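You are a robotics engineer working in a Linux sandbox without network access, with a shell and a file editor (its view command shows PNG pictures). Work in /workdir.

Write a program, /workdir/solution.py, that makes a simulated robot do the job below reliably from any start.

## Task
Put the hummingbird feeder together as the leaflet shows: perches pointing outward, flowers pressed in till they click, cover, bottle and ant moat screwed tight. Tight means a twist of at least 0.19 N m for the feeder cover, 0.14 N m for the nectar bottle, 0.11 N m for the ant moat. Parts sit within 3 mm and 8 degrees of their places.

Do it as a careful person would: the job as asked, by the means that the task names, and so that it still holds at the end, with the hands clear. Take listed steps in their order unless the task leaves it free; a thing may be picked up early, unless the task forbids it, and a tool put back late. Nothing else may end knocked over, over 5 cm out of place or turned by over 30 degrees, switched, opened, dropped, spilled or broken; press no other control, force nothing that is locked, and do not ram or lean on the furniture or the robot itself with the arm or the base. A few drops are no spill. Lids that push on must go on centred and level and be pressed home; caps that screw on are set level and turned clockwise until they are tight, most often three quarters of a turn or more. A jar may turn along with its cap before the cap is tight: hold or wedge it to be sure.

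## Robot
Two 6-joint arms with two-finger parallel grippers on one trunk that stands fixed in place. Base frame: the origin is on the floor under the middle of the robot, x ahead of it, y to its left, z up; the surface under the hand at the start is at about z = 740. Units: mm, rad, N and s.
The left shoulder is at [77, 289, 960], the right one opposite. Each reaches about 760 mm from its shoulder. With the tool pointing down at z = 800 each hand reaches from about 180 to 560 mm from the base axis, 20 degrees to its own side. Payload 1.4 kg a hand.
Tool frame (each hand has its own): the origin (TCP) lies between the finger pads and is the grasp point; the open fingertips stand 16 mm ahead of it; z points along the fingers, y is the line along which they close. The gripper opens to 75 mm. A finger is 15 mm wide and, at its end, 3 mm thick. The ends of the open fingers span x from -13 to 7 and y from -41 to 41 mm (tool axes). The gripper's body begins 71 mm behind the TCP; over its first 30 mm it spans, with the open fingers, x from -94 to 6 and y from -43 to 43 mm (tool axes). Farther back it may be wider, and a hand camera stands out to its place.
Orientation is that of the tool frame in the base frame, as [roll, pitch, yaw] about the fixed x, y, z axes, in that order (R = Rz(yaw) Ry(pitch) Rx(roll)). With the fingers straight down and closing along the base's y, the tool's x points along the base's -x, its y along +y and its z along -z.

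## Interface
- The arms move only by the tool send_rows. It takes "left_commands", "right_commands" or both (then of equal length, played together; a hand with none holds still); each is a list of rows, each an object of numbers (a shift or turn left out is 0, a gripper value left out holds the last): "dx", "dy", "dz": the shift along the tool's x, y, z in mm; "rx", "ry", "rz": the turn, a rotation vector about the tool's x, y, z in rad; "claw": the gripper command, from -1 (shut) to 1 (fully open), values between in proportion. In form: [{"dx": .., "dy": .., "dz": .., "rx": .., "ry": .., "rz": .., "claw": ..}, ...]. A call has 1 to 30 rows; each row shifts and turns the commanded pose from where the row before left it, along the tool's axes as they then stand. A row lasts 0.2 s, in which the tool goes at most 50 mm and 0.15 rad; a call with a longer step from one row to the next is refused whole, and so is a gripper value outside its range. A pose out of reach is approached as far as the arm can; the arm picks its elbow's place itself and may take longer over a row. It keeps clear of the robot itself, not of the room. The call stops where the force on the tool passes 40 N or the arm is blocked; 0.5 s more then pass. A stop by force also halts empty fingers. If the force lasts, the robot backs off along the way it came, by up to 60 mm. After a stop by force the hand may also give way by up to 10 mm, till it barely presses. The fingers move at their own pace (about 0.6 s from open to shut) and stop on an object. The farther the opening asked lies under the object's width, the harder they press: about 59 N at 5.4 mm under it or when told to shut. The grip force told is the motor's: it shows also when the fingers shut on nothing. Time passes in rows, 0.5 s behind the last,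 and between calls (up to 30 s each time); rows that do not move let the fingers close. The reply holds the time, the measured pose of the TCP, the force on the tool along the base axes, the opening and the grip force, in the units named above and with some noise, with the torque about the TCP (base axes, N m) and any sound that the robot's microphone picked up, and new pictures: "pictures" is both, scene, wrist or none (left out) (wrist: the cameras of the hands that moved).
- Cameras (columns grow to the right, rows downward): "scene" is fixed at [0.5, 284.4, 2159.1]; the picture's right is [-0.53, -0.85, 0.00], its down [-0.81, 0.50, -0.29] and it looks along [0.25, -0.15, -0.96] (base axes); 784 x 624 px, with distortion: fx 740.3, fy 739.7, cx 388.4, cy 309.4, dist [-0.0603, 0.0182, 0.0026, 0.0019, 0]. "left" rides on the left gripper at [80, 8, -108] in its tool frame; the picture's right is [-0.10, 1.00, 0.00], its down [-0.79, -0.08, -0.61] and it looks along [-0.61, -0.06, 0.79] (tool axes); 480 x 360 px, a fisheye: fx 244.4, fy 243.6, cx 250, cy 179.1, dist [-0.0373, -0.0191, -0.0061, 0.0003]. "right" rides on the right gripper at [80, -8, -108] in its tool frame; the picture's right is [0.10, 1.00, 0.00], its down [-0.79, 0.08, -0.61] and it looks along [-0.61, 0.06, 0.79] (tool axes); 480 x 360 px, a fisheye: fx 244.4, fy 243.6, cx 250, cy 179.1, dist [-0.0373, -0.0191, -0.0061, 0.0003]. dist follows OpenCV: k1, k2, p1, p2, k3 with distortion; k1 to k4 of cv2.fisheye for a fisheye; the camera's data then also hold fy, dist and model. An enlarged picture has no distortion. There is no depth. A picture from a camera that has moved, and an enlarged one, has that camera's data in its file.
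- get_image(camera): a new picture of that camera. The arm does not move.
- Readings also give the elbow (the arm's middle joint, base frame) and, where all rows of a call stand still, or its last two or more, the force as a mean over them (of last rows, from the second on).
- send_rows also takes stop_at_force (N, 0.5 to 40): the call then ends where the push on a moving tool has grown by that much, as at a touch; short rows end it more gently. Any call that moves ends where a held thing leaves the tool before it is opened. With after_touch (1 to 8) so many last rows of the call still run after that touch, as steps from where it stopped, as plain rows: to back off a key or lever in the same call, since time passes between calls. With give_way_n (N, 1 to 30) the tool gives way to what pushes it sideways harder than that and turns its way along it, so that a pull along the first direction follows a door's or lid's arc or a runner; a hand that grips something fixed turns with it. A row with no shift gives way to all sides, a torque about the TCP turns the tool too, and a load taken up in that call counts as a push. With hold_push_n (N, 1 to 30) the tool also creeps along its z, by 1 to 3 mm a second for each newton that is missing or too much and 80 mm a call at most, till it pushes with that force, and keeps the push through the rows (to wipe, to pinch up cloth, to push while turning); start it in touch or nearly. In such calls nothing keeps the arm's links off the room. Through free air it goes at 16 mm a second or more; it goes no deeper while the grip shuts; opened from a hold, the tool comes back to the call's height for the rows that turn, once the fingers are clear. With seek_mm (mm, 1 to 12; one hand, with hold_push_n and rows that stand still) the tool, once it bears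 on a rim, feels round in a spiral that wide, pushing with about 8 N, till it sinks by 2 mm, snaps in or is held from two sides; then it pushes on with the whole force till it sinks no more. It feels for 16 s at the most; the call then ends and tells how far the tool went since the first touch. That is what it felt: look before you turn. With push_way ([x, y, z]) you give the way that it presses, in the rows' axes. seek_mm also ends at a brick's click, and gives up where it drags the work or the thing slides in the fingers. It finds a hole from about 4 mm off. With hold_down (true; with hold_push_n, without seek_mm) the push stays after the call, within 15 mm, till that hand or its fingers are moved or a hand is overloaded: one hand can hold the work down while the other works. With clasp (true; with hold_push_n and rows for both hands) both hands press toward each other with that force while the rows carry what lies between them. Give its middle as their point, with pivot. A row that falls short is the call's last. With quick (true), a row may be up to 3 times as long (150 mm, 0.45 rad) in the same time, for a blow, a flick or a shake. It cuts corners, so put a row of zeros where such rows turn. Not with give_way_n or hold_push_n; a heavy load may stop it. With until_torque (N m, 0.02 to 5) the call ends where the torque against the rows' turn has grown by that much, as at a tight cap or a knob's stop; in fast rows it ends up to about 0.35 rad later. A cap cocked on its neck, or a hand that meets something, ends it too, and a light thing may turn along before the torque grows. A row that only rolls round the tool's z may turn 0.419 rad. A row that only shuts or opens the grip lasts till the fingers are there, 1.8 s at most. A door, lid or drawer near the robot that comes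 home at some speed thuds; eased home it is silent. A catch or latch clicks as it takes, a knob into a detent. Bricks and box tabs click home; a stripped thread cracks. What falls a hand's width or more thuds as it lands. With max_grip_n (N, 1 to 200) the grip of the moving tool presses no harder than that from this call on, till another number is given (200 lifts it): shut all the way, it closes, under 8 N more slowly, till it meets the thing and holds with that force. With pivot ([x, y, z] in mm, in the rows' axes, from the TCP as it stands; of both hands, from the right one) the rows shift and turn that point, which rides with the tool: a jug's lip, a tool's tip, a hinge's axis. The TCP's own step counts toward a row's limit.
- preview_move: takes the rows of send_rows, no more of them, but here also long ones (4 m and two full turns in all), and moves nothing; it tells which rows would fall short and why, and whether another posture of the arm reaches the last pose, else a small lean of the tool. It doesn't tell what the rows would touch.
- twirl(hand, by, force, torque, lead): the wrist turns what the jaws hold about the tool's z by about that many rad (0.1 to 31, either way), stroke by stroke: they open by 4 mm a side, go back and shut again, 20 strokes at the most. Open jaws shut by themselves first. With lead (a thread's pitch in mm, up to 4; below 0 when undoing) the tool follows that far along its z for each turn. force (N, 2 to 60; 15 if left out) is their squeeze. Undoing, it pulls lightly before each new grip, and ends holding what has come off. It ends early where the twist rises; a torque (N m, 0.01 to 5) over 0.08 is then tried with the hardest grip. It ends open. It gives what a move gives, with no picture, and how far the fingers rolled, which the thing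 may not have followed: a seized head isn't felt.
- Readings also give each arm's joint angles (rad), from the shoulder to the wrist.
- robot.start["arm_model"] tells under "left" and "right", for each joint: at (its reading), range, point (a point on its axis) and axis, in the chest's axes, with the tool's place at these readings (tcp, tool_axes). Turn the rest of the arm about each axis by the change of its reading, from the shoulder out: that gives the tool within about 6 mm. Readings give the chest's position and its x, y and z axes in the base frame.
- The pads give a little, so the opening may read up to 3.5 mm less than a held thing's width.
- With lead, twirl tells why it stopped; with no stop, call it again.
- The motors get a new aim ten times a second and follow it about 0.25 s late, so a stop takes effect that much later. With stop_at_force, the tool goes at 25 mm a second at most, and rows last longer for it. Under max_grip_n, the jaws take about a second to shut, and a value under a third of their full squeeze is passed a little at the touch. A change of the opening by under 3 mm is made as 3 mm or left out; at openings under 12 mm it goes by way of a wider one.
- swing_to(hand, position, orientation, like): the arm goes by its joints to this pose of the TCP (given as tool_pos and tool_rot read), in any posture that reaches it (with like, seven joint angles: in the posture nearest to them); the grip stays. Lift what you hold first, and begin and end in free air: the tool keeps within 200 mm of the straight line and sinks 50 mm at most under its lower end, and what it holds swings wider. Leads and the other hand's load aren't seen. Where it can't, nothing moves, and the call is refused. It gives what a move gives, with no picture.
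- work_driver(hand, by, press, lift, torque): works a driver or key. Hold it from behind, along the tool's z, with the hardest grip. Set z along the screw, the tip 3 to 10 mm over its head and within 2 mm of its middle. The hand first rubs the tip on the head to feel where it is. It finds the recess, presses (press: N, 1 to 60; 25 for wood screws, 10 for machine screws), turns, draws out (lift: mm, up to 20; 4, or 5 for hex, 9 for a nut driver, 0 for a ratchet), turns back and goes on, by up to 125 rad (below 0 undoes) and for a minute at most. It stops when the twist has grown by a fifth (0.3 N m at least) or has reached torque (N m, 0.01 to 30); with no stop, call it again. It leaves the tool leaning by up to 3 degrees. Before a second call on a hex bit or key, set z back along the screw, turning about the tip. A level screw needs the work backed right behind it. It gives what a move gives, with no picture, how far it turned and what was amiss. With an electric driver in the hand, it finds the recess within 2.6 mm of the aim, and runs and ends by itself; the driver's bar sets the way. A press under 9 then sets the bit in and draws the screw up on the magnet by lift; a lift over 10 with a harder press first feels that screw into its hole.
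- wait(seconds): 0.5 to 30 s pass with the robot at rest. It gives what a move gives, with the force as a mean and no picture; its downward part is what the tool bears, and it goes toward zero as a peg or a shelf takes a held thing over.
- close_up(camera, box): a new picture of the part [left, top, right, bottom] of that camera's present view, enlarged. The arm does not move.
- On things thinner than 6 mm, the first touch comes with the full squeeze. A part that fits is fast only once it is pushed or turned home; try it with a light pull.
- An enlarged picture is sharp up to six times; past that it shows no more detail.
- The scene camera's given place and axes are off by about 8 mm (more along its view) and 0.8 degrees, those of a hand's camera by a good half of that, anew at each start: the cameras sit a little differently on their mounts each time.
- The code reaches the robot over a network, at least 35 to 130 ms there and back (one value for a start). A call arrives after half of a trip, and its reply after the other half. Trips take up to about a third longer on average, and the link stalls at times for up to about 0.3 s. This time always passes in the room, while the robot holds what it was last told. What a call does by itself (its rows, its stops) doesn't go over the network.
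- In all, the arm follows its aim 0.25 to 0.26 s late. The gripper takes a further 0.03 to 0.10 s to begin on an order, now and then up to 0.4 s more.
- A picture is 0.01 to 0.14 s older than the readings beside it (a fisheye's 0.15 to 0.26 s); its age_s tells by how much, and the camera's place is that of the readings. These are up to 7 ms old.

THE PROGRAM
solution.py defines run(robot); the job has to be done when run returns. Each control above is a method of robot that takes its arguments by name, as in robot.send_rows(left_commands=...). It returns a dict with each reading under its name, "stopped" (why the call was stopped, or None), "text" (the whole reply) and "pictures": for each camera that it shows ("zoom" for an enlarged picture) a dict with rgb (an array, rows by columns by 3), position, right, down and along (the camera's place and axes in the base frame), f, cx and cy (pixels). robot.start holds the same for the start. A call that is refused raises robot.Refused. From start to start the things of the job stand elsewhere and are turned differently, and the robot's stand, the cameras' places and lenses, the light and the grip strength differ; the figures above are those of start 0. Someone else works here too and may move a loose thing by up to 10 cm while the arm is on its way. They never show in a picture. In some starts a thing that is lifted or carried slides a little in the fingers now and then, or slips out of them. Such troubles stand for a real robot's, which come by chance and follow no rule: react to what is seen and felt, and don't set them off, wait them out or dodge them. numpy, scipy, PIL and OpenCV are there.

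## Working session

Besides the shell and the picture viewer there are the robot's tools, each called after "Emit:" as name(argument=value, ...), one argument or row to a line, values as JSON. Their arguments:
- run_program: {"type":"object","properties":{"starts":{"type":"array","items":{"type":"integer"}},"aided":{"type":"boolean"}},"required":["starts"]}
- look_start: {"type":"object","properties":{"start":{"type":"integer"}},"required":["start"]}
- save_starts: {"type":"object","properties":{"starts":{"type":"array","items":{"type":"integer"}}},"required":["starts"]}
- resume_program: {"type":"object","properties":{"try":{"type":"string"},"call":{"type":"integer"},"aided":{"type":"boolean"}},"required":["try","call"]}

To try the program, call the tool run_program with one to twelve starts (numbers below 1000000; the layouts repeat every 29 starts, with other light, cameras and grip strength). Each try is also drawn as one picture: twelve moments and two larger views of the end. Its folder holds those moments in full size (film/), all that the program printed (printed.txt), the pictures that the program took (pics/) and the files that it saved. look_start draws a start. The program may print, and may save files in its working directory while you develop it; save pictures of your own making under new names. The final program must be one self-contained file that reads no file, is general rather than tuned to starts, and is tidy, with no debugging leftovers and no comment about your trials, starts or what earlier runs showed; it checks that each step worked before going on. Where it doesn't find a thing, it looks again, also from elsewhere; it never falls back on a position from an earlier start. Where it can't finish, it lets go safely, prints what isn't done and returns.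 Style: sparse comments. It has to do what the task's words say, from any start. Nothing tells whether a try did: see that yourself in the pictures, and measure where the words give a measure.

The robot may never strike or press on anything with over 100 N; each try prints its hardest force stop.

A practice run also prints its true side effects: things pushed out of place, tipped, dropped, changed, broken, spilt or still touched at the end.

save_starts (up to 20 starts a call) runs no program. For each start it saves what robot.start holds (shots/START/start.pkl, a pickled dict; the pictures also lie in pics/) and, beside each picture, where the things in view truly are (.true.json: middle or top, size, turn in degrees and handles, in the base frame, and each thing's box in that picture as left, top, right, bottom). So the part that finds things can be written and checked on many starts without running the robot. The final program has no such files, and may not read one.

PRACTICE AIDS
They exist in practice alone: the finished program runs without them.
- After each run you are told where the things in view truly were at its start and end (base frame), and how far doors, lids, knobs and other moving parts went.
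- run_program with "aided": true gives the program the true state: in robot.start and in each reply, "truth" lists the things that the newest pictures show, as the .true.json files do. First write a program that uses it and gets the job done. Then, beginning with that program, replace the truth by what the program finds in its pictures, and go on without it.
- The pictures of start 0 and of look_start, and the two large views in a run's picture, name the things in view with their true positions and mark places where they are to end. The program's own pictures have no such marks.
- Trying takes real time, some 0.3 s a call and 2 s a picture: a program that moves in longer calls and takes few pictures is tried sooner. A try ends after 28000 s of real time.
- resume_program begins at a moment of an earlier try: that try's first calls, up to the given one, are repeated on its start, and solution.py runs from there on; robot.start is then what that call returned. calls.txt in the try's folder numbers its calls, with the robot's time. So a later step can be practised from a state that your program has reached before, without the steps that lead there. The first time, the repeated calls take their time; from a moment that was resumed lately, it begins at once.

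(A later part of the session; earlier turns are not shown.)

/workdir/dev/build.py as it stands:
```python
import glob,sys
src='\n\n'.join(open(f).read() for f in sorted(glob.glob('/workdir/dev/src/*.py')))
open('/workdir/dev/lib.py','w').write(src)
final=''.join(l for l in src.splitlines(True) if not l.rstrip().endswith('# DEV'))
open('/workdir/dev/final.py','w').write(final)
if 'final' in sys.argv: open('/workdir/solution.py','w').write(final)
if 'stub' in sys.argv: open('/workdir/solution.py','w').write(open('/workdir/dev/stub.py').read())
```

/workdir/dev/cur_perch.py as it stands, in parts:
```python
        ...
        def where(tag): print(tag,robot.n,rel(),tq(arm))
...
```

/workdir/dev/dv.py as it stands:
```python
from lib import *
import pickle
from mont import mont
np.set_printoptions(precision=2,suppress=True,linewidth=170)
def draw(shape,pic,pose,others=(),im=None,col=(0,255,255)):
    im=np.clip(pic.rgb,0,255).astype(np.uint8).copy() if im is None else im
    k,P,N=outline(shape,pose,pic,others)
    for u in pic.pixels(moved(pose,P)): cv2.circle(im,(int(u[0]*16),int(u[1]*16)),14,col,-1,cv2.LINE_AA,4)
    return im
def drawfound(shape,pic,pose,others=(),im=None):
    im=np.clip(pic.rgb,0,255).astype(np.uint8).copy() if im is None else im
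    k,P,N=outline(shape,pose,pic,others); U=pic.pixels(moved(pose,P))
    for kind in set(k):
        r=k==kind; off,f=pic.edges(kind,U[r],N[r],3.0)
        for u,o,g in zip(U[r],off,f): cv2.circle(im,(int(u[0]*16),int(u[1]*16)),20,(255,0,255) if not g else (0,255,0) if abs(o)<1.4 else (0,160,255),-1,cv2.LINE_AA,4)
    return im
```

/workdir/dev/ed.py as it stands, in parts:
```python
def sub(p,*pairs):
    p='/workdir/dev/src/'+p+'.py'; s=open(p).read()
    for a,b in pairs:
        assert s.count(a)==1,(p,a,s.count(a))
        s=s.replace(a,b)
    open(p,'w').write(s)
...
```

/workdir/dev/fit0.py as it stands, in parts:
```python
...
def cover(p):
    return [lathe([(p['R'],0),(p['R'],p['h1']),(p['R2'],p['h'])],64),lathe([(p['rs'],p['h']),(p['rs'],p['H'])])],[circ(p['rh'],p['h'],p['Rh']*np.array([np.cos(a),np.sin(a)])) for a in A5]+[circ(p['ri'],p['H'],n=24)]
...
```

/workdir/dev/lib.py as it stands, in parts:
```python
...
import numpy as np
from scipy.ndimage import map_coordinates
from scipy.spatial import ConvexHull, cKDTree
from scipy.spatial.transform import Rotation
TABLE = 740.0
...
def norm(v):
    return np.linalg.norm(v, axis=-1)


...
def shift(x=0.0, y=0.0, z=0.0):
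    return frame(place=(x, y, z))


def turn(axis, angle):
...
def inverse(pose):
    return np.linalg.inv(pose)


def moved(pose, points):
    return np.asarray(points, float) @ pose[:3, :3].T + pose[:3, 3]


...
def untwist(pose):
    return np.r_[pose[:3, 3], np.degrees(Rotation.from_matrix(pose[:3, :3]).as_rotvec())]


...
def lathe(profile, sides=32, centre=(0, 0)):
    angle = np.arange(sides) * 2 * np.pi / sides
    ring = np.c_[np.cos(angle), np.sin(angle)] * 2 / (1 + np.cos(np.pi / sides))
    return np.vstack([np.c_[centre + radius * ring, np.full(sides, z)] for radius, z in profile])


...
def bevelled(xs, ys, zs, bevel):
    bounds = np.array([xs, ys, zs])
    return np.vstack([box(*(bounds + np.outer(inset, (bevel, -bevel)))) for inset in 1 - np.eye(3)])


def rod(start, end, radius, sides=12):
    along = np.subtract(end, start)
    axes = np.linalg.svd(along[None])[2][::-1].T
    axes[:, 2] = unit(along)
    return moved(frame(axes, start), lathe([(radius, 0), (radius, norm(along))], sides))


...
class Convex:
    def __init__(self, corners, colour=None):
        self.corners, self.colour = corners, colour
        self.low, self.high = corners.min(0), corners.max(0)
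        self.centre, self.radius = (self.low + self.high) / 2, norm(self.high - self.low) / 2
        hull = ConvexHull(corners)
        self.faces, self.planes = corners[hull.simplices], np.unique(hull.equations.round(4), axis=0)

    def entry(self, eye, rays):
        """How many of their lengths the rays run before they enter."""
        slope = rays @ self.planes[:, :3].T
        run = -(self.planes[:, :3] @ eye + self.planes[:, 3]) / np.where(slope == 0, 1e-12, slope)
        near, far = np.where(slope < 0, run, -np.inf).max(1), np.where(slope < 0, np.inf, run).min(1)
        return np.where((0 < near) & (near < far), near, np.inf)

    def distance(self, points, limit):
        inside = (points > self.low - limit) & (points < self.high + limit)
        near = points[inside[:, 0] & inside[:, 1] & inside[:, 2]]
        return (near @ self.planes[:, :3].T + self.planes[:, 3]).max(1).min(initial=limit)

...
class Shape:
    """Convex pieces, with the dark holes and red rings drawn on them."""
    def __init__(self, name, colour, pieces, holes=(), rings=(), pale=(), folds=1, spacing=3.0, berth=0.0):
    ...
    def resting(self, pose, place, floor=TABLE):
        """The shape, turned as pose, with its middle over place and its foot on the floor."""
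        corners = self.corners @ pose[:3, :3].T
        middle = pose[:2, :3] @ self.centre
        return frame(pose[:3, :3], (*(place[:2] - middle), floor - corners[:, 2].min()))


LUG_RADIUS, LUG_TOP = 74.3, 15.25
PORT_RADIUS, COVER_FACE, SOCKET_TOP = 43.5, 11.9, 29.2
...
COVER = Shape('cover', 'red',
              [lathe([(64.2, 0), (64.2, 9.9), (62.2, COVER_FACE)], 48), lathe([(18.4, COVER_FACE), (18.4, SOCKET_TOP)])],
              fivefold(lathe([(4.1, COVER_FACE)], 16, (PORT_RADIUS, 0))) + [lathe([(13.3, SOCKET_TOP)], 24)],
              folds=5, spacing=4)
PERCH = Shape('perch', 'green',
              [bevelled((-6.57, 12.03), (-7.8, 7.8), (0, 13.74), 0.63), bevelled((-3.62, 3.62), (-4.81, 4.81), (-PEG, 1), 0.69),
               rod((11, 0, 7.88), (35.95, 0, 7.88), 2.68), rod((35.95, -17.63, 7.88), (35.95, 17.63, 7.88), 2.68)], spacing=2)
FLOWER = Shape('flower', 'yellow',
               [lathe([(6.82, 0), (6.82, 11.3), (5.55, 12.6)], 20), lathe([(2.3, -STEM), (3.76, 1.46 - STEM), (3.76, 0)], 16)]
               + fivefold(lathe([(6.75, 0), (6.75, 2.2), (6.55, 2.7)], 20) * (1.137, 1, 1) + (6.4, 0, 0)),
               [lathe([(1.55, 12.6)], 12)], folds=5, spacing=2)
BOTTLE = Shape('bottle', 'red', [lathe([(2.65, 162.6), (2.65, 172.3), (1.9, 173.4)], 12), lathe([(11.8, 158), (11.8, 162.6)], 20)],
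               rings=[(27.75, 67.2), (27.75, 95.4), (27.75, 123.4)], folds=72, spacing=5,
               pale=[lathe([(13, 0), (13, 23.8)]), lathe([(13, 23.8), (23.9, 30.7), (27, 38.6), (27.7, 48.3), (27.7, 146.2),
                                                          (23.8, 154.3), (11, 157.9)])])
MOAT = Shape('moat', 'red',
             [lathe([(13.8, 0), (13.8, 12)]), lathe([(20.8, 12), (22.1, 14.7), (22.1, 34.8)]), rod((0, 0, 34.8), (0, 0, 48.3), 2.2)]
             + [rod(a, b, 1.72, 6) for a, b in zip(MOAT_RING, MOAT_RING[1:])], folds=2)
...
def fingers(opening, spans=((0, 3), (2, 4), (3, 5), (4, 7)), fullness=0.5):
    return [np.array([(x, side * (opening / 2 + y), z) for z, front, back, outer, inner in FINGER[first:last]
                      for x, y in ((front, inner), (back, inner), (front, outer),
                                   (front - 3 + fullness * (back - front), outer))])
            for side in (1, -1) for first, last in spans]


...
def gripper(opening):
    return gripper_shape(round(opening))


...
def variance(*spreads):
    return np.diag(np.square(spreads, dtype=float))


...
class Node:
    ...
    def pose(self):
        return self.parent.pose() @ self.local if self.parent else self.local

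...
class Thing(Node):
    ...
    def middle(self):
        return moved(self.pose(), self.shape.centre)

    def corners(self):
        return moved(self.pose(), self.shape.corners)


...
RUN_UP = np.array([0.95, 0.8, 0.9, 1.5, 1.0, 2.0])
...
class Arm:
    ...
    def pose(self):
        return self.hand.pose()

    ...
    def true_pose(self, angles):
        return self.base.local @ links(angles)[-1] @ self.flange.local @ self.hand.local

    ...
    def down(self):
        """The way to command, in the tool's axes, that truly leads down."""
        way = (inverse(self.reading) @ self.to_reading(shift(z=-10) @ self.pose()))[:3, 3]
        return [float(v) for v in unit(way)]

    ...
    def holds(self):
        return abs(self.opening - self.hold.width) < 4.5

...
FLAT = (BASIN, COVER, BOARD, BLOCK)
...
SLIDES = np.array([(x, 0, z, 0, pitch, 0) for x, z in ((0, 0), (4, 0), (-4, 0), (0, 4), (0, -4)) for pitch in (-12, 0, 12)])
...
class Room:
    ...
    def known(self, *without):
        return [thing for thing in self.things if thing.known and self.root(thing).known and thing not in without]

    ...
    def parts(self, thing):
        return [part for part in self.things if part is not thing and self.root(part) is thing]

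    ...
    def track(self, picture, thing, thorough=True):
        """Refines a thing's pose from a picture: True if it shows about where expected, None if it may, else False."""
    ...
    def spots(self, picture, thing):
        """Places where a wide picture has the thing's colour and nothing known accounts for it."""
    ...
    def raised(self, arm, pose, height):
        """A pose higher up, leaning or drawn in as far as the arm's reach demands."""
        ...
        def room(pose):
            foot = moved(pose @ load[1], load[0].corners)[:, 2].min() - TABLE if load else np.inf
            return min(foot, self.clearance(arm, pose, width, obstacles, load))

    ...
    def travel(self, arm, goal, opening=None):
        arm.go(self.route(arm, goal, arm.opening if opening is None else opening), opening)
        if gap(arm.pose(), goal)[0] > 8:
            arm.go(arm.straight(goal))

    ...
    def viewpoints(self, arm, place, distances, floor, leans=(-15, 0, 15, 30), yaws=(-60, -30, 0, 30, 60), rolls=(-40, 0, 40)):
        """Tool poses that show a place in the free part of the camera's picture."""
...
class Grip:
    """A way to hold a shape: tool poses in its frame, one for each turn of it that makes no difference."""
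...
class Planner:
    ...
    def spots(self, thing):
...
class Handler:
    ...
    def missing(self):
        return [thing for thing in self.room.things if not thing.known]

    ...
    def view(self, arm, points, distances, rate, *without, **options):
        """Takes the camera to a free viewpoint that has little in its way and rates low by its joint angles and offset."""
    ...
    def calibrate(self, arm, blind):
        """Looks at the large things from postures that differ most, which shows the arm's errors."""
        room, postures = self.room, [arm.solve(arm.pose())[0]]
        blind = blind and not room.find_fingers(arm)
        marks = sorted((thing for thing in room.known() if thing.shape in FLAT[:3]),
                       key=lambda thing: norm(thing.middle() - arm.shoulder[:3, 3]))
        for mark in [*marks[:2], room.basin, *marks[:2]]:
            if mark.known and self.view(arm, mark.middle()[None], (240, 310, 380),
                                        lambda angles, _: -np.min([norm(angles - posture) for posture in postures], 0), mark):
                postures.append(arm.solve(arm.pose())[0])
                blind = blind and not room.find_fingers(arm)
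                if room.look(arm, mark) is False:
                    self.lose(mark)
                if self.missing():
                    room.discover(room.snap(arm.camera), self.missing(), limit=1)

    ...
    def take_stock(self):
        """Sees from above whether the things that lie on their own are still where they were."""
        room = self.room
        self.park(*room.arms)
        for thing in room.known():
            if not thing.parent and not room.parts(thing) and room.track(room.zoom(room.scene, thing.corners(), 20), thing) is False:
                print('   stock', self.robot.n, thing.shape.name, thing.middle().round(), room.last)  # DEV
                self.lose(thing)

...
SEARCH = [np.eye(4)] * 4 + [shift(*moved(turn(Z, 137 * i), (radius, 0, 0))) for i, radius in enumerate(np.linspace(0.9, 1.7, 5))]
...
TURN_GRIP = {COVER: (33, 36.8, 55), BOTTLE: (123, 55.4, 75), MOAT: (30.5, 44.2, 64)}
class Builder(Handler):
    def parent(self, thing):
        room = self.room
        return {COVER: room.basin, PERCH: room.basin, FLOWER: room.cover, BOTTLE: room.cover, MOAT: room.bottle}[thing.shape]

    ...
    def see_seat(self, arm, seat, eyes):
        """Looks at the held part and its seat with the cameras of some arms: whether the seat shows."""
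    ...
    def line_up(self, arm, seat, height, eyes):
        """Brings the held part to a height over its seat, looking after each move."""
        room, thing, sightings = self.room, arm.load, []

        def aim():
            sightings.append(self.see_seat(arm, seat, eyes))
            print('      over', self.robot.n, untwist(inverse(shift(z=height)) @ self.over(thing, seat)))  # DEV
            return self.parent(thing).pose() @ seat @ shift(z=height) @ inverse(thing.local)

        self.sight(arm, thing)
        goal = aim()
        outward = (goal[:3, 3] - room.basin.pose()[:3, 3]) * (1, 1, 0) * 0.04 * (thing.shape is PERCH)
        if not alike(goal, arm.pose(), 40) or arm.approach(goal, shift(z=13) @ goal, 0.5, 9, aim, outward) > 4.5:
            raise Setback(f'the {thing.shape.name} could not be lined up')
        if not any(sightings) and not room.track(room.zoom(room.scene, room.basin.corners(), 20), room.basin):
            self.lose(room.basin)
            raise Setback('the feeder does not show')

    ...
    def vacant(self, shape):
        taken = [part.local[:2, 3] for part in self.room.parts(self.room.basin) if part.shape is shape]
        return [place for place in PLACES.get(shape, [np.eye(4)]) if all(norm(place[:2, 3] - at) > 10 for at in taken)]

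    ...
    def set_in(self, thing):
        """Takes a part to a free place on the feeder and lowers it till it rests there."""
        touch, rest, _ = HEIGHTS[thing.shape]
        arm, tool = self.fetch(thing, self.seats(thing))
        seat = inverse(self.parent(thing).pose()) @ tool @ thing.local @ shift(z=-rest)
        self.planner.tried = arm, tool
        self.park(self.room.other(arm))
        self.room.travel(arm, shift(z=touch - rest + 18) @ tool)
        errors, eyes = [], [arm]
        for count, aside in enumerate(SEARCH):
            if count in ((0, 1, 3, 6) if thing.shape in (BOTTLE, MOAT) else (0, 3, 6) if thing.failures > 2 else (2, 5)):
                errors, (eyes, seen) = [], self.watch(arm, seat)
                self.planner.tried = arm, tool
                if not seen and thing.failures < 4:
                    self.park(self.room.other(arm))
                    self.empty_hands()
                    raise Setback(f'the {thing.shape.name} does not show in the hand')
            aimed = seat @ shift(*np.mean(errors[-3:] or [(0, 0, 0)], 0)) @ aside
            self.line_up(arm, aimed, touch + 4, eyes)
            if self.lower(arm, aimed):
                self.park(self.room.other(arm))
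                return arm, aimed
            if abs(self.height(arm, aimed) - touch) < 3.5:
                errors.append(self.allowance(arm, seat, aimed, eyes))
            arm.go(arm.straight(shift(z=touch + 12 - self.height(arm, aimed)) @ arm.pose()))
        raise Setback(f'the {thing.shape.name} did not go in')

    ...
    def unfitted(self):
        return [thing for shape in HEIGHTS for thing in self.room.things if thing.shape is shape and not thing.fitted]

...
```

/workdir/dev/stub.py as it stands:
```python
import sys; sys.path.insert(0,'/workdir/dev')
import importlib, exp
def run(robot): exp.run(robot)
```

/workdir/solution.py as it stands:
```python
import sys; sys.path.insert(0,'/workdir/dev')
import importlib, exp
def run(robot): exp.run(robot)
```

```bash
cd /workdir/dev; cat t45.py; OMP_NUM_THREADS=1 python t45.py 049_start131 moat 2>&1 | tail -45; python calls.py 049_start131 p 300 742 746 759 762 763 766 770 778 781 795 798 806
```

```text
import sys
from rec import *
L=load(folder(sys.argv[1])+'/rec.pkl'); last=None
for i,(n,kw,r) in enumerate(L):
    for t in r.get('truth') or []:
        if sys.argv[2] in t.get('name',''):
            cur=(*t['centre'],t['yaw'])
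            if last is None or np.abs(np.subtract(cur,last)[:3 if 'cover' in t['name'] else 4]).max()>1.5: print(i,r.get('time_s'),cur); last=cur
657 1132.3 (497.0, -184.0, 763.0, -105.0)
669 1160.5 (497.0, -187.0, 762.0, -105.0)
693 1213.6 (496.0, -189.0, 762.0, -99.0)
704 1231.3 (496.0, -191.0, 762.0, -92.0)
719 1261.4 (496.0, -191.0, 782.0, -92.0)
721 1264.8 (453.0, -295.0, 784.0, -107.0)
723 1267.1 (456.0, -298.0, 770.0, -140.0)
724 1269.3 (454.0, -297.0, 768.0, -133.0)
725 1271.0 (453.0, -297.0, 763.0, -129.0)
726 1272.0 (457.0, -303.0, 764.0, -66.0)
727 1274.0 (457.0, -303.0, 765.0, -64.0)
735 1284.7 (459.0, -304.0, 787.0, -65.0)
737 1293.1 (425.0, -132.0, 1017.0, -91.0)
738 1296.5 (426.0, -88.0, 1002.0, -106.0)
752 1320.5 (426.0, -87.0, 1028.0, -106.0)
754 1333.2 (372.0, -135.0, 970.0, 38.0)
755 1338.2 (423.0, -82.0, 1000.0, 113.0)
767 1356.8 (426.0, -85.0, 987.0, 113.0)
772 1361.8 (427.0, -83.0, 1011.0, 114.0)
774 1368.8 (430.0, -95.0, 1001.0, 114.0)
786 1387.6 (431.0, -94.0, 1003.0, 115.0)
787 1389.3 (430.0, -94.0, 1032.0, 115.0)
789 1400.3 (380.0, -80.0, 994.0, -76.0)
790 1403.9 (424.0, -85.0, 999.0, -107.0)
803 1423.7 (427.0, -82.0, 984.0, -104.0)
807 1427.5 (426.0, -85.0, 985.0, -104.0)
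815 1435.4 (426.0, -84.0, 976.0, -104.0)
816 1437.0 (425.0, -83.0, 974.0, -103.0)
833 1476.9 (426.0, -83.0, 973.0, 94.0)
834 1478.2 (427.0, -82.0, 974.0, 92.0)
844 1503.9 (426.0, -83.0, 973.0, -71.0)
845 1505.2 (428.0, -82.0, 973.0, -73.0)
854 1525.2 (426.0, -83.0, 973.0, -73.0)
855 1530.2 (427.0, -83.0, 972.0, 124.0)
856 1531.6 (428.0, -82.0, 973.0, 122.0)
866 1555.9 (427.0, -82.0, 972.0, -41.0)
878 1583.5 (427.0, -83.0, 971.0, 154.0)
889 1610.3 (428.0, -82.0, 971.0, -10.0)
890 1611.7 (429.0, -82.0, 971.0, -12.0)
898 1630.3 (427.0, -82.0, 971.0, -12.0)
900 1636.7 (427.0, -82.0, 971.0, -176.0)
912 1665.6 (427.0, -82.0, 970.0, 20.0)
913 1666.9 (428.0, -82.0, 970.0, 18.0)
923 1691.3 (428.0, -83.0, 970.0, -102.0)
934 1712.3 (427.0, -84.0, 970.0, -128.0)
```

View /workdir/pics/m.png

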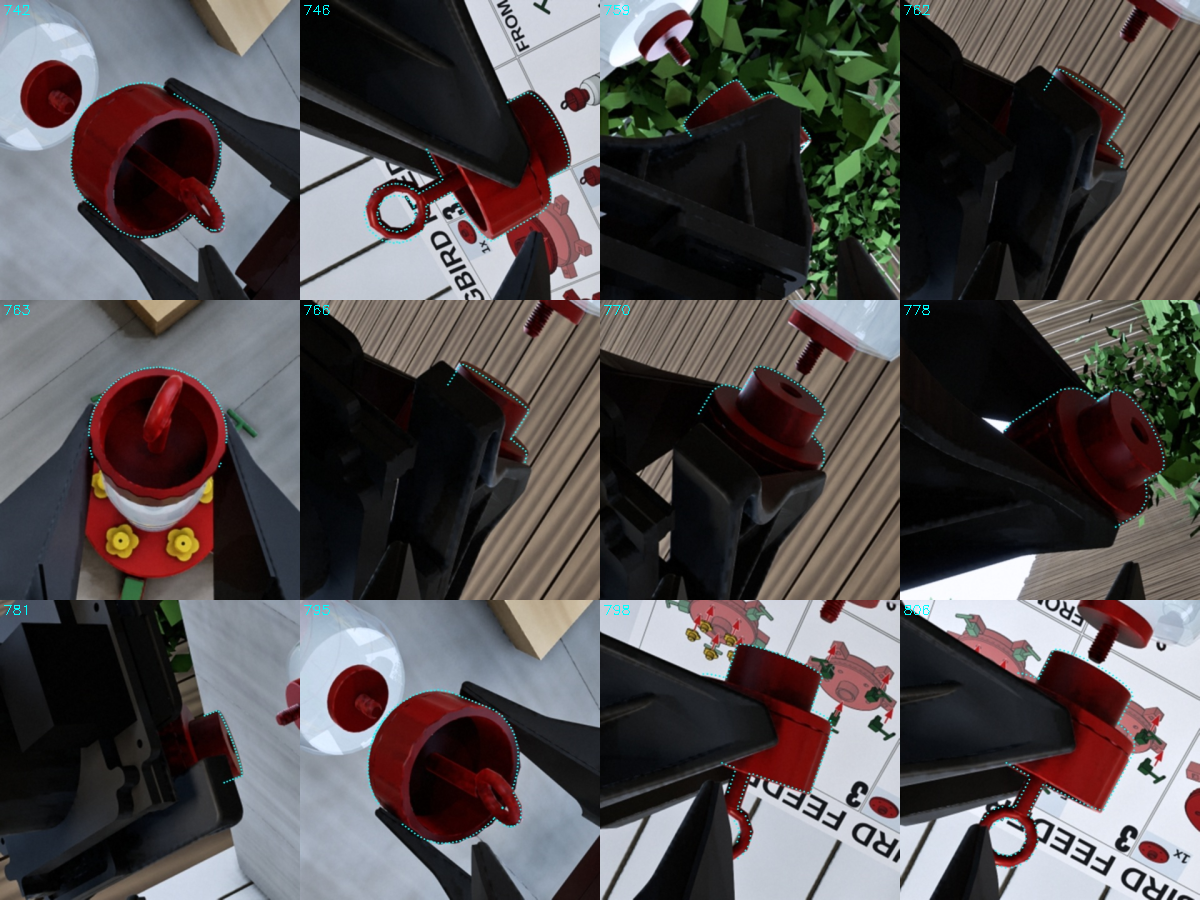

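```bash
cd /workdir/dev; python - <<'E'
from ed import *
sub('i_feeder',("""        room, thing, sightings = self.room, arm.load, []

        def aim():
            sightings.append(self.see_seat(arm, seat, eyes))
""","""        room, thing, start, sightings = self.room, arm.load, arm.pose(), []

        def aim():
            sightings.append(self.see_seat(arm, seat, eyes))
"""),
("""            return self.parent(thing).pose() @ seat @ shift(z=height) @ inverse(thing.local)
""","""            pose = self.parent(thing).pose() @ seat @ shift(z=height)
            spin = 0 if thing.shape is PERCH else untwist(inverse(pose) @ start @ thing.local)[5]
            return pose @ turn(Z, spin) @ inverse(thing.local)
"""))
E
cat ed.py; grep -v '# DEV' src/*.py | awk -F: '{l=$0; sub(/^[^:]*:/,"",l); if (length(l)>120) print length(l), $0}'
```

```text
def sub(p,*pairs):
    p='/workdir/dev/src/'+p+'.py'; s=open(p).read()
    for a,b in pairs:
        assert s.count(a)==1,(p,a,s.count(a))
        s=s.replace(a,b)
    open(p,'w').write(s)
def cut(p,a,b,new):
    p='/workdir/dev/src/'+p+'.py'; s=open(p).read(); i=s.index(a); j=s.index(b,i) if b else len(s)
    open(p,'w').write(s[:i]+new+s[j:])
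121 src/b_shapes.py:              [lathe([(64.2, 0), (64.2, 9.9), (62.2, COVER_FACE)], 48), lathe([(18.4, COVER_FACE), (18.4, SOCKET_TOP)])],
128 src/b_shapes.py:              [bevelled((-6.57, 12.03), (-7.8, 7.8), (0, 13.74), 0.63), bevelled((-3.62, 3.62), (-4.81, 4.81), (-PEG, 1), 0.69),
126 src/b_shapes.py:               rod((11, 0, 7.88), (35.95, 0, 7.88), 2.68), rod((35.95, -17.63, 7.88), (35.95, 17.63, 7.88), 2.68)], spacing=2)
126 src/b_shapes.py:               [lathe([(6.82, 0), (6.82, 11.3), (5.55, 12.6)], 20), lathe([(2.3, -STEM), (3.76, 1.46 - STEM), (3.76, 0)], 16)]
131 src/b_shapes.py:BOTTLE = Shape('bottle', 'red', [lathe([(2.65, 162.6), (2.65, 172.3), (1.9, 173.4)], 12), lathe([(11.8, 158), (11.8, 162.6)], 20)],
124 src/b_shapes.py:               pale=[lathe([(13, 0), (13, 23.8)]), lathe([(13, 23.8), (23.9, 30.7), (27, 38.6), (27.7, 48.3), (27.7, 146.2),
132 src/b_shapes.py:             [lathe([(13.8, 0), (13.8, 12)]), lathe([(20.8, 12), (22.1, 14.7), (22.1, 34.8)]), rod((0, 0, 34.8), (0, 0, 48.3), 2.2)]
126 src/d_estimate.py:        """What a match says beyond the expected pose, and how surprising that is; bearing trusts little but the direction."""
121 src/d_estimate.py:        super().__init__(estimate, parent, np.eye(4), variance(1, 1, 1, 2.5, 2.5, 2.5, 0.05, 0.03, 0.15, 0.2, 0.25, 0.1))
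143 src/e_arm.py:        leads = np.sign(np.where(abs(lead) < RUN_UP / 8, draws, lead)) * np.maximum(abs(lead) * (1 + draws / 2), RUN_UP * (1 + 2 * draws ** 4))
126 src/e_arm.py:        lead = leads[(norm(self.true_pose(end + leads)[:, :3, 3] - start[:3, 3] - aside) + 0.5 * norm(leads - lead)).argmin()]
124 src/f_room.py:SLIDES = np.array([(x, 0, z, 0, pitch, 0) for x, z in ((0, 0), (4, 0), (-4, 0), (0, 4), (0, -4)) for pitch in (-12, 0, 12)])
121 src/f_room.py:        for good, slides in ((0.78, SLIDES), (0.5, SLIDES * (3, 1, 3, 1, 0.5, 1)), (0.5, SLIDES * (2, 1, 2, 1, 2.2, 1))):
130 src/f_room.py:                slid = max((Match(thing.shape, picture, hand @ twist(slide) @ thing.local, wide, others, 26) for slide in slides),
125 src/f_room.py:            if other.shape in FLAT and core.entry(moved(inverse(pose), eye), (place - eye)[None] @ pose[:3, :3])[0] < np.inf:
126 src/f_room.py:        """Points on all that the arm may meet, the large solids, balls that fill the other arm, and the leaflet's least x."""
127 src/f_room.py:        points = [moved(thing.pose(), thing.shape.surface) for thing in things] + [moved(pose, gripper(other.opening).surface)]
129 src/f_room.py:        least = min(CHEST.distance(moved(pose, hand.surface), limit), corners[:, 2].min() - TABLE, body[:, 2].min() - 45 - TABLE,
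139 src/f_room.py:            near = moved(inverse(place), points[np.square(points - moved(place, shape.centre)) @ np.ones(3) < (shape.radius + limit) ** 2])
134 src/f_room.py:        for pull, lean in ((0, 0), (0, 8), (0, -8), (0.3, 0), (0, 16), (0, -16), (0.3, 16), (0.7, 0), (0.7, 25), (1.2, 0), (1.2, 35)):
127 src/f_room.py:    def viewpoints(self, arm, place, distances, floor, leans=(-15, 0, 15, 30), yaws=(-60, -30, 0, 30, 60), rolls=(-40, 0, 40)):
124 src/f_room.py:        screens = [(thing.shape, thing.pose()) for thing in self.known(*without)] + [(gripper(other.opening), other.pose())]
124 src/g_plan.py:                risks = [1.6 * max(2.4 - grip_margin(shape, hold, width), 0) ** 2 + 0.1 * i for i, hold in enumerate(holds)]
128 src/g_plan.py:                    options.append(Grip(spins @ holds[np.argmin(risks)], width, opening, cost + 0.12 * rank + min(risks), kind))
123 src/g_plan.py:                          ('rod', [shift(23, 0, 7.88) @ turn(X, roll) @ end for roll in range(0, 360, 15) for end in both],
139 src/g_plan.py:                          ('ends', shift(2.5, 0, 7.88) @ both @ turn(Z, 90), 18.6, 34, (-70, -55, -40, -28, 28, 40, 55, 70), (20.8,), 3.0),
125 src/g_plan.py:    """How far from the feeder's axis a thing has to lie; the cover goes on before the perches, which pass over the board."""
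123 src/g_plan.py:        return sum(((poses[..., :3, :3] * tool[:3, :3]).sum((-1, -2)) > 2.8) & (norm(poses[..., :3, 3] - tool[:3, 3]) < 25)
122 src/g_plan.py:        size = norm(thing.shape.corners[:, :2] if thing.shape in FLAT else thing.shape.corners - thing.shape.centre).max()
135 src/g_plan.py:        base = 3 * np.clip(size + 55 - free, 0, None) + 0.1 * norm(places - thing.middle()[:2]) + np.where(lack < 7, 60 * lack, np.inf)
125 src/g_plan.py:            drop = thing.corners()[:, 2].min() - moved(arm.pose(), gripper(arm.hold.opening).hull)[:, 2].min() if arm else -9
135 src/g_plan.py:            ways += [(turn(Z, yaw) @ thing.pose(), TABLE + np.clip(drop + 3, 0, 12), 4.0 if arm else 1.0) for yaw in range(0, 360, 30)]
121 src/g_plan.py:        return [(thing.shape.resting(way, spot, floor), cost) for spot in self.spots(thing) for way, floor, cost in ways]
122 src/g_plan.py:        """Grips that take a part as it lies, however it may turn as the fingers close. They only serve to set it down."""
131 src/g_plan.py:        yaw, lean, roll, aside, depth = np.random.default_rng(0).uniform((-55, 0, -118, -1, 9), (55, 62, 118, 4, 15), (20000, 5)).T
122 src/g_plan.py:        """The cost and the chain of moves (arm, grip, tool pose to take it, tool pose to leave it, whether at a goal)."""
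131 src/g_plan.py:        costs, guesses = np.stack([self.strain(arm, places[:, None] @ grip.poses, grip.opening, floors) for arm, grip in holds], 2)
121 src/g_plan.py:            costs[seats] += np.stack([self.slant(thing.shape, places[seats, None] @ grip.poses) for _, grip in holds], 1)
121 src/g_plan.py:            visits = [(place, hold, costs[place, hold].argmin()) for start, hold, end in steps for place in (start, end)]
123 src/h_job.py:        """Takes the camera to a free viewpoint that has little in its way and rates low by its joint angles and offset."""
129 src/h_job.py:        floor = TABLE + (70 if not self.missing() else 110 if room.bottle in room.known() else 260 if room.bottle.known else 210)
126 src/h_job.py:                                        lambda angles, _: -np.min([norm(angles - posture) for posture in postures], 0), mark):
125 src/h_job.py:        points = np.vstack([moved(other.pose(), other.shape.surface) for other in room.known(thing, room.basin, room.cover)])
133 src/h_job.py:            if not thing.parent and not room.parts(thing) and room.track(room.zoom(room.scene, thing.corners(), 20), thing) is False:
133 src/i_feeder.py:HEIGHTS = {COVER: (27.4, 24.8, 20.65), PERCH: (LUG_TOP + PEG, LUG_TOP, LUG_TOP), FLOWER: (COVER_FACE + STEM, COVER_FACE, COVER_FACE),
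129 src/i_feeder.py:SEARCH = [np.eye(4)] * 4 + [shift(*moved(turn(Z, 137 * i), (radius, 0, 0))) for i, radius in enumerate(np.linspace(0.9, 1.7, 5))]
125 src/i_feeder.py:        return {COVER: room.basin, PERCH: room.basin, FLOWER: room.cover, BOTTLE: room.cover, MOAT: room.bottle}[thing.shape]
125 src/i_feeder.py:            totals.append(cost + 15 / np.maximum(spare, 0.5) + 0.025 * np.clip(across - 450, 0, None) + 100 * (across > 660))
122 src/i_feeder.py:        """Has the other hand look at the held part and its seat from two sides, and stay; gives the arms that can see."""
122 src/i_feeder.py:        """Where to aim after a miss: against the drift on the way down, and against a lone camera's error of distance."""
128 src/i_feeder.py:        return [(self.parent(thing).pose() @ place @ shift(z=HEIGHTS[thing.shape][1]), 0) for place in self.vacant(thing.shape)]
121 src/i_feeder.py:            if count in ((0, 1, 3, 6) if thing.shape in (BOTTLE, MOAT) else (0, 3, 6) if thing.failures > 2 else (2, 5)):
130 src/i_feeder.py:        thing.hang(parent, parent.pose() @ frame(rotation[:3, :3], seat[:3, 3]) @ shift(z=height), variance(0.5, 0.5, 1, 1, 1, 3))
122 src/i_feeder.py:        runs = [list(run) for good, run in itertools.groupby(range(2 * len(ring)), lambda i: free[i % len(ring)]) if good]
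123 src/i_feeder.py:        self.room.travel(arm, self.room.raised(arm, start, 64 if thing.shape is BOTTLE else 34), TURN_GRIP[thing.shape][2])
126 src/i_feeder.py:        stopped = arm.follow(arm.pose() @ inverse(path[0]) @ path[1:], rest=0, hold_push_n=push, push_way=arm.down(), **limit)
131 src/i_feeder.py:            thing.hang(parent, parent.pose() @ frame(levelled(pose)[:3, :3], (0, 0, height)), variance(0.4, 0.4, 1.5, 0.5, 0.5, 5))
138 src/i_feeder.py:                    key=lambda part: (not part.parent, part.failures + 1.5 * (not part.known), norm(part.middle() - room.basin.middle())))
126 src/i_feeder.py:        print(f'Not finished: {error}. Not fitted:', ', '.join(thing.shape.name for thing in builder.unfitted()) or 'nothing')
```

```bash
cd /workdir/dev; cp -r src /tmp/v050pre; python build.py; cp final.py /tmp/final_pre.py; python - <<'E'
from ed import *
sub('b_shapes',
("""              [lathe([(64.2, 0), (64.2, 9.9), (62.2, COVER_FACE)], 48), lathe([(18.4, COVER_FACE), (18.4, SOCKET_TOP)])],
""","""              [lathe([(64.2, 0), (64.2, 9.9), (62.2, COVER_FACE)], 48),
               lathe([(18.4, COVER_FACE), (18.4, SOCKET_TOP)])],
"""),
("""(0, 13.74), 0.63), bevelled(""","""(0, 13.74), 0.63),
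               bevelled("""),
("""(35.95, 17.63, 7.88), 2.68)], spacing=2)""","""(35.95, 17.63, 7.88), 2.68)],
              spacing=2)"""),
("""(5.55, 12.6)], 20), lathe(""","""(5.55, 12.6)], 20),
                lathe("""),
("""BOTTLE = Shape('bottle', 'red', [lathe(""","""BOTTLE = Shape('bottle', 'red',
               [lathe("""),
("""               pale=[lathe([(13, 0), (13, 23.8)]), lathe([(13, 23.8), (23.9, 30.7), (27, 38.6), (27.7, 48.3), (27.7, 146.2),
                                                          (23.8, 154.3), (11, 157.9)])])""",
"""               pale=[lathe([(13, 0), (13, 23.8)]),
                     lathe([(13, 23.8), (23.9, 30.7), (27, 38.6), (27.7, 48.3), (27.7, 146.2), (23.8, 154.3),
                            (11, 157.9)])])"""),
("""(22.1, 34.8)]), rod(""","""(22.1, 34.8)]),
              rod("""))
sub('d_estimate',
('"""What a match says beyond the expected pose, and how surprising that is; bearing trusts little but the direction."""',
 '"""What a match says beyond the expected pose, and its surprise; bearing trusts little but the direction."""'),
("""        super().__init__(estimate, parent, np.eye(4), variance(1, 1, 1, 2.5,""","""        super().__init__(estimate, parent, np.eye(4),
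                         variance(1, 1, 1, 2.5,"""))
sub('e_arm',
("""        leads = np.sign(np.where(abs(lead) < RUN_UP / 8, draws, lead)) * np.maximum(abs(lead) * (1 + draws / 2), RUN_UP * (1 + 2 * draws ** 4))
        lead = leads[(norm(self.true_pose(end + leads)[:, :3, 3] - start[:3, 3] - aside) + 0.5 * norm(leads - lead)).argmin()]
""","""        leads = np.maximum(abs(lead) * (1 + draws / 2), RUN_UP * (1 + 2 * draws ** 4))
        leads *= np.sign(np.where(abs(lead) < RUN_UP / 8, draws, lead))
        strays = norm(self.true_pose(end + leads)[:, :3, 3] - start[:3, 3] - aside)
        lead = leads[(strays + 0.5 * norm(leads - lead)).argmin()]
"""))
sub('f_room',
("""(0, 4), (0, -4)) for pitch in (-12, 0, 12)])""","""(0, 4), (0, -4))
                   for pitch in (-12, 0, 12)])"""),
("""(0.5, SLIDES * (3, 1, 3, 1, 0.5, 1)), (0.5,""","""(0.5, SLIDES * (3, 1, 3, 1, 0.5, 1)),
                             (0.5,"""),
("""wide, others, 26) for slide in slides),
                           key=lambda match: match.merit)""","""wide, others, 26)
                            for slide in slides), key=lambda match: match.merit)"""),
("""            if other.shape in FLAT and core.entry(moved(inverse(pose), eye), (place - eye)[None] @ pose[:3, :3])[0] < np.inf:
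""","""            ray = (place - eye)[None] @ pose[:3, :3]
            if other.shape in FLAT and core.entry(moved(inverse(pose), eye), ray)[0] < np.inf:
"""),
('"""Points on all that the arm may meet, the large solids, balls that fill the other arm, and the leaflet\'s least x."""',
 '"""Points on all that the arm may meet, large solids, balls that fill the other arm, the leaflet\'s least x."""'),
("""for thing in things] + [moved(pose, gripper(other.opening).surface)]
""","""for thing in things]
        points.append(moved(pose, gripper(other.opening).surface))
"""),
("""limit), corners[:, 2].min() - TABLE, body""","""limit),
                    corners[:, 2].min() - TABLE, body"""),
("""            near = moved(inverse(place), points[np.square(points - moved(place, shape.centre)) @ np.ones(3) < (shape.radius + limit) ** 2])
""","""            within = np.square(points - moved(place, shape.centre)) @ np.ones(3) < (shape.radius + limit) ** 2
            near = moved(inverse(place), points[within])
"""),
("""(0, -16), (0.3, 16), (0.7, 0),""","""(0, -16), (0.3, 16),
                           (0.7, 0),"""),
("""distances, floor, leans=(-15""","""distances, floor,
                   leans=(-15"""),
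("""for thing in self.known(*without)] + [(gripper(other.opening), other.pose())]
""","""for thing in self.known(*without)]
        screens.append((gripper(other.opening), other.pose()))
"""))
sub('g_plan',
(""" + 0.1 * i for i, hold in enumerate(holds)]""",""" + 0.1 * i
                         for i, hold in enumerate(holds)]"""),
("""                    options.append(Grip(spins @ holds[np.argmin(risks)], width, opening, cost + 0.12 * rank + min(risks), kind))
""","""                    poses = spins @ holds[np.argmin(risks)]
                    options.append(Grip(poses, width, opening, cost + 0.12 * rank + min(risks), kind))
"""),
("""@ end for roll in range(0, 360, 15) for end in both],
                           5.3,""","""@ end for roll in range(0, 360, 15)
                                   for end in both], 5.3,"""),
("""18.6, 34, (-70,""","""18.6, 34,
                           (-70,"""),
('"""How far from the feeder\'s axis a thing has to lie; the cover goes on before the perches, which pass over the board."""',
 '"""How far from the feeder\'s axis a thing has to lie; the perches pass over the board and come after the cover."""'),
("""> 2.8) & (norm(poses[..., :3, 3] - tool[:3, 3]) < 25)
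                   for other""","""> 2.8)
                   & (norm(poses[..., :3, 3] - tool[:3, 3]) < 25) for other"""),
("""        size = norm(thing.shape.corners[:, :2] if thing.shape in FLAT else thing.shape.corners - thing.shape.centre).max()
""","""        corners = thing.shape.corners
        size = norm(corners[:, :2] if thing.shape in FLAT else corners - thing.shape.centre).max()
"""),
("""thing.middle()[:2]) + np.where(lack < 7, 60 * lack, np.inf)
""","""thing.middle()[:2])
        base += np.where(lack < 7, 60 * lack, np.inf)
"""),
("""            drop = thing.corners()[:, 2].min() - moved(arm.pose(), gripper(arm.hold.opening).hull)[:, 2].min() if arm else -9
            ways += [(turn(Z, yaw) @ thing.pose(), TABLE + np.clip(drop + 3, 0, 12), 4.0 if arm else 1.0) for yaw in range(0, 360, 30)]
        return [(thing.shape.resting(way, spot, floor), cost) for spot in self.spots(thing) for way, floor, cost in ways]
""","""            tips = moved(arm.pose(), gripper(arm.hold.opening).hull)[:, 2].min() if arm else np.inf
            floor = TABLE + np.clip(thing.corners()[:, 2].min() - tips + 3, 0, 12)
            ways += [(turn(Z, yaw) @ thing.pose(), floor, 4.0 if arm else 1.0) for yaw in range(0, 360, 30)]
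        return [(thing.shape.resting(way, spot, floor), cost)
                for spot in self.spots(thing) for way, floor, cost in ways]
"""),
('"""Grips that take a part as it lies, however it may turn as the fingers close. They only serve to set it down."""',
 '"""Grips that take a part as it lies, however it may turn in the fingers. They only serve to set it down."""'),
("""        yaw, lean, roll, aside, depth = np.random.default_rng(0).uniform((-55, 0, -118, -1, 9), (55, 62, 118, 4, 15), (20000, 5)).T
""","""        draws = np.random.default_rng(0).uniform((-55, 0, -118, -1, 9), (55, 62, 118, 4, 15), (20000, 5))
        yaw, lean, roll, aside, depth = draws.T
"""),
('"""The cost and the chain of moves (arm, grip, tool pose to take it, tool pose to leave it, whether at a goal)."""',
 '"""The cost and the chain of moves (arm, grip, tool poses to take and to leave it, whether at a goal)."""'),
("""grip.opening, floors) for arm, grip in holds], 2)""","""grip.opening, floors)
                                   for arm, grip in holds], 2)"""),
("""@ grip.poses) for _, grip in holds], 1)""","""@ grip.poses)
                                      for _, grip in holds], 1)"""),
(""".argmin()) for start, hold, end in steps for place""",""".argmin())
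                      for start, hold, end in steps for place"""))
sub('h_job',
('"""Takes the camera to a free viewpoint that has little in its way and rates low by its joint angles and offset."""',
 '"""Takes the camera to a free viewpoint with little in its way that rates low by its angles and offset."""'),
("""        floor = TABLE + (70 if not self.missing() else 110 if room.bottle in room.known() else 260 if room.bottle.known else 210)
        poses = room.viewpoints(arm, place, distances, floor, **options)
""","""        unseen = 110 if room.bottle in room.known() else 260 if room.bottle.known else 210
        poses = room.viewpoints(arm, place, distances, TABLE + (unseen if self.missing() else 70), **options)
"""),
("""        for mark in [*marks[:2], room.basin, *marks[:2]]:
            if mark.known and self.view(arm, mark.middle()[None], (240, 310, 380),
                                        lambda angles, _: -np.min([norm(angles - posture) for posture in postures], 0), mark):
""","""
        def rate(angles, _):
            return -np.min([norm(angles - posture) for posture in postures], 0)

        for mark in [*marks[:2], room.basin, *marks[:2]]:
            if mark.known and self.view(arm, mark.middle()[None], (240, 310, 380), rate, mark):
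"""),
("""other.shape.surface) for other in room.known(thing, room.basin, room.cover)])""","""other.shape.surface)
                            for other in room.known(thing, room.basin, room.cover)])"""),
("""        for thing in room.known():
            if not thing.parent and not room.parts(thing) and room.track(""","""        for thing in [thing for thing in room.known() if not thing.parent and not room.parts(thing)]:
            if room.track("""))
sub('i_feeder',
("""LUG_TOP, LUG_TOP), FLOWER: (COVER_FACE""","""LUG_TOP, LUG_TOP),
           FLOWER: (COVER_FACE"""),
("""(radius, 0, 0))) for i, radius in""","""(radius, 0, 0)))
                            for i, radius in"""),
("""        return {COVER: room.basin, PERCH: room.basin, FLOWER: room.cover, BOTTLE: room.cover, MOAT: room.bottle}[thing.shape]
""","""        return {COVER: room.basin, PERCH: room.basin, FLOWER: room.cover, BOTTLE: room.cover,
                MOAT: room.bottle}[thing.shape]
"""),
("""np.clip(across - 450, 0, None) + 100 * (across > 660))""","""np.clip(across - 450, 0, None)
                          + 100 * (across > 660))"""),
('"""Has the other hand look at the held part and its seat from two sides, and stay; gives the arms that can see."""',
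 '"""Has the other hand look at the held part and its seat from two sides, and stay; gives the arms that see."""'),
('"""Where to aim after a miss: against the drift on the way down, and against a lone camera\'s error of distance."""',
 '"""Where to aim after a miss: against the drift on the way down and a lone camera\'s error of distance."""'),
("""[1]), 0) for place in self.vacant(thing.shape)]""","""[1]), 0)
                for place in self.vacant(thing.shape)]"""),
("""        errors, eyes = [], [arm]
        for count, aside in enumerate(SEARCH):
            if count in ((0, 1, 3, 6) if thing.shape in (BOTTLE, MOAT) else (0, 3, 6) if thing.failures > 2 else (2, 5)):
""","""        errors, eyes = [], [arm]
        watched = (0, 1, 3, 6) if thing.shape in (BOTTLE, MOAT) else (0, 3, 6) if thing.failures > 2 else (2, 5)
        for count, aside in enumerate(SEARCH):
            if count in watched:
"""),
("""@ shift(z=height), variance(0.5, 0.5, 1, 1, 1, 3))""","""@ shift(z=height),
                   variance(0.5, 0.5, 1, 1, 1, 3))"""),
("""        runs = [list(run) for good, run in itertools.groupby(range(2 * len(ring)), lambda i: free[i % len(ring)]) if good]
""","""        stretches = itertools.groupby(range(2 * len(ring)), lambda i: free[i % len(ring)])
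        runs = [list(stretch) for good, stretch in stretches if good]
"""),
("""        self.room.travel(arm, self.room.raised(arm, start, 64 if thing.shape is BOTTLE else 34), TURN_GRIP[thing.shape][2])
""","""        above = self.room.raised(arm, start, 64 if thing.shape is BOTTLE else 34)
        self.room.travel(arm, above, TURN_GRIP[thing.shape][2])
"""),
("""@ path[1:], rest=0, hold_push_n""","""@ path[1:], rest=0,
                             hold_push_n"""),
("""(0, 0, height)), variance(0.4""","""(0, 0, height)),
                       variance(0.4"""),
("""1.5 * (not part.known), norm(part.middle()""","""1.5 * (not part.known),
                                      norm(part.middle()"""),
("""        print(f'Not finished: {error}. Not fitted:', ', '.join(thing.shape.name for thing in builder.unfitted()) or 'nothing')
""","""        left = ', '.join(thing.shape.name for thing in builder.unfitted())
        print(f'Not finished: {error}. Not fitted: {left or "nothing"}.')
"""))
E
python build.py; awk 'length>120{print FILENAME": "FNR": "length": "$0}' final.py; python -m py_compile final.py lib.py && echo ok; tail -32 src/i_feeder.py; grep -n "ck.save" -B8 -A3 src/i_feeder.py | head -5
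```

```text
ok
            if False in seen and True not in seen:
                self.examine(part)

    def unfitted(self):
        return [thing for shape in HEIGHTS for thing in self.room.things if thing.shape is shape and not thing.fitted]

    def build(self):
        self.attempt(self.survey)
        ck.save(self)  # DEV
        self.assemble()

    def assemble(self):
        for _ in range(3):
            while self.unfitted():
                self.attempt(self.fit)
                ck.save(self)  # DEV
            self.attempt(self.review)
            if not self.unfitted():
                return self.attempt(self.park, *self.room.arms)
        raise Unfinished('parts keep coming off')


def run(robot):
    builder = Builder(robot)
    try:
        builder.build()
        print('The feeder is put together.')
    except Exception as error:
        if not isinstance(error, Unfinished): raise  # DEV
        builder.give_up()
        left = ', '.join(thing.shape.name for thing in builder.unfitted())
        print(f'Not finished: {error}. Not fitted: {left or "nothing"}.')
454-            if False in seen and True not in seen:
455-                self.examine(part)
456-
457-    def unfitted(self):
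458-        return [thing for shape in HEIGHTS for thing in self.room.things if thing.shape is shape and not thing.fitted]
```

```bash
cd /workdir/dev; python - <<'E'
import ast,re,builtins,symtable
src=open('final.py').read(); tree=ast.parse(src)
words=re.findall(r'[A-Za-z_]\w*',src)
from collections import Counter
c=Counter(words)
for n in ast.walk(tree):
    if isinstance(n,(ast.FunctionDef,ast.ClassDef)) and c[n.name]<2: print('unused def',n.name)
    if isinstance(n,(ast.Import,ast.ImportFrom)):
        for a in n.names:
            if c[a.asname or a.name]<2: print('unused import',a.name)
for n in tree.body:
    if isinstance(n,ast.Assign):
        for t in ast.walk(n):
            if isinstance(t,ast.Name) and isinstance(t.ctx,ast.Store) and c[t.id]<2: print('unused global',t.id)
for f in ast.walk(tree):
    if isinstance(f,ast.FunctionDef):
        st={t.id for t in ast.walk(f) if isinstance(t,ast.Name) and isinstance(t.ctx,ast.Store)}|{a.arg for a in f.args.args+f.args.kwonlyargs}
        ld={t.id for t in ast.walk(f) if isinstance(t,ast.Name) and isinstance(t.ctx,ast.Load)}
        u=st-ld-{'_','self'}
        if u: print('unused local',f.name,u)
attrs_st={t.attr for t in ast.walk(tree) if isinstance(t,ast.Attribute) and isinstance(t.ctx,ast.Store)}
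attrs_ld={t.attr for t in ast.walk(tree) if isinstance(t,ast.Attribute) and isinstance(t.ctx,ast.Load)}
print('unused attrs',attrs_st-attrs_ld)
top=symtable.symtable(src,'f','exec'); g={s.get_name() for s in top.get_symbols() if s.is_assigned() or s.is_imported() or s.is_namespace()}
def walk(t):
    for s in t.get_symbols():
        if s.is_global() and s.is_referenced() and s.get_name() not in g and not hasattr(builtins,s.get_name()): print('undefined',t.get_name(),s.get_name())
    for ch in t.get_children(): walk(ch)
walk(top)
E
grep -n "print\|open(\|truth\|DEV" final.py; grep -n "#" final.py | grep -v -- "-----"
```

```text
unused import map_coordinates
unused local hidden {'row'}
unused attrs set()
891:        self.footprints, self.hints = [], []
1158:        points = np.vstack(self.footprints)[:, :2] @ axes.T
1170:        back = max([620] + [corners[:, 0].max() for corners in self.footprints])
1629:        room.footprints = [thing.corners() for thing in room.known()]
1872:                print('Setback:', trouble)
2352:        print('The feeder is put together.')
2356:        print(f'Not finished: {error}. Not fitted: {left or "nothing"}.')
295:# Sections through a finger: z, front x, back x, outer y, inner y.
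535:        # The quadratic cost that the picture alone sets about the pose, with the swell taken out.
903:    # Pictures
1152:    # Room to move
1356:# Poses in which a part may be set down between two grips, with their cost.
1891:# Heights of a part on the one that takes it: at the first touch, at rest, and home.
1899:# The push while screwing. The feeder turns on the table at about 0.025 N m for each newton, well over tight.
```

```bash
cd /workdir/dev; python - <<'E'
from ed import *
sub('a_geometry',("from scipy.ndimage import map_coordinates\n",""))
sub('i_feeder',("# The push while screwing. The feeder turns on the table at about 0.025 N m for each newton, well over tight.","# The push while screwing: under it, the feeder turns on the table only at a twist well over tight."))
E
grep -l map_coordinates *.py | head; python build.py final; python -m py_compile ../solution.py && wc ../solution.py; rm -rf /tmp/v050; cp -r src /tmp/v050; df -h /workdir | tail -1; du -sh ../runs
```

```text
final.py
fit0.py
g4.py
g4b.py
lib.py
  2355  13964 120011 ../solution.py
/dev/vda        252G   19G   63G  23% /
17G	../runs
```

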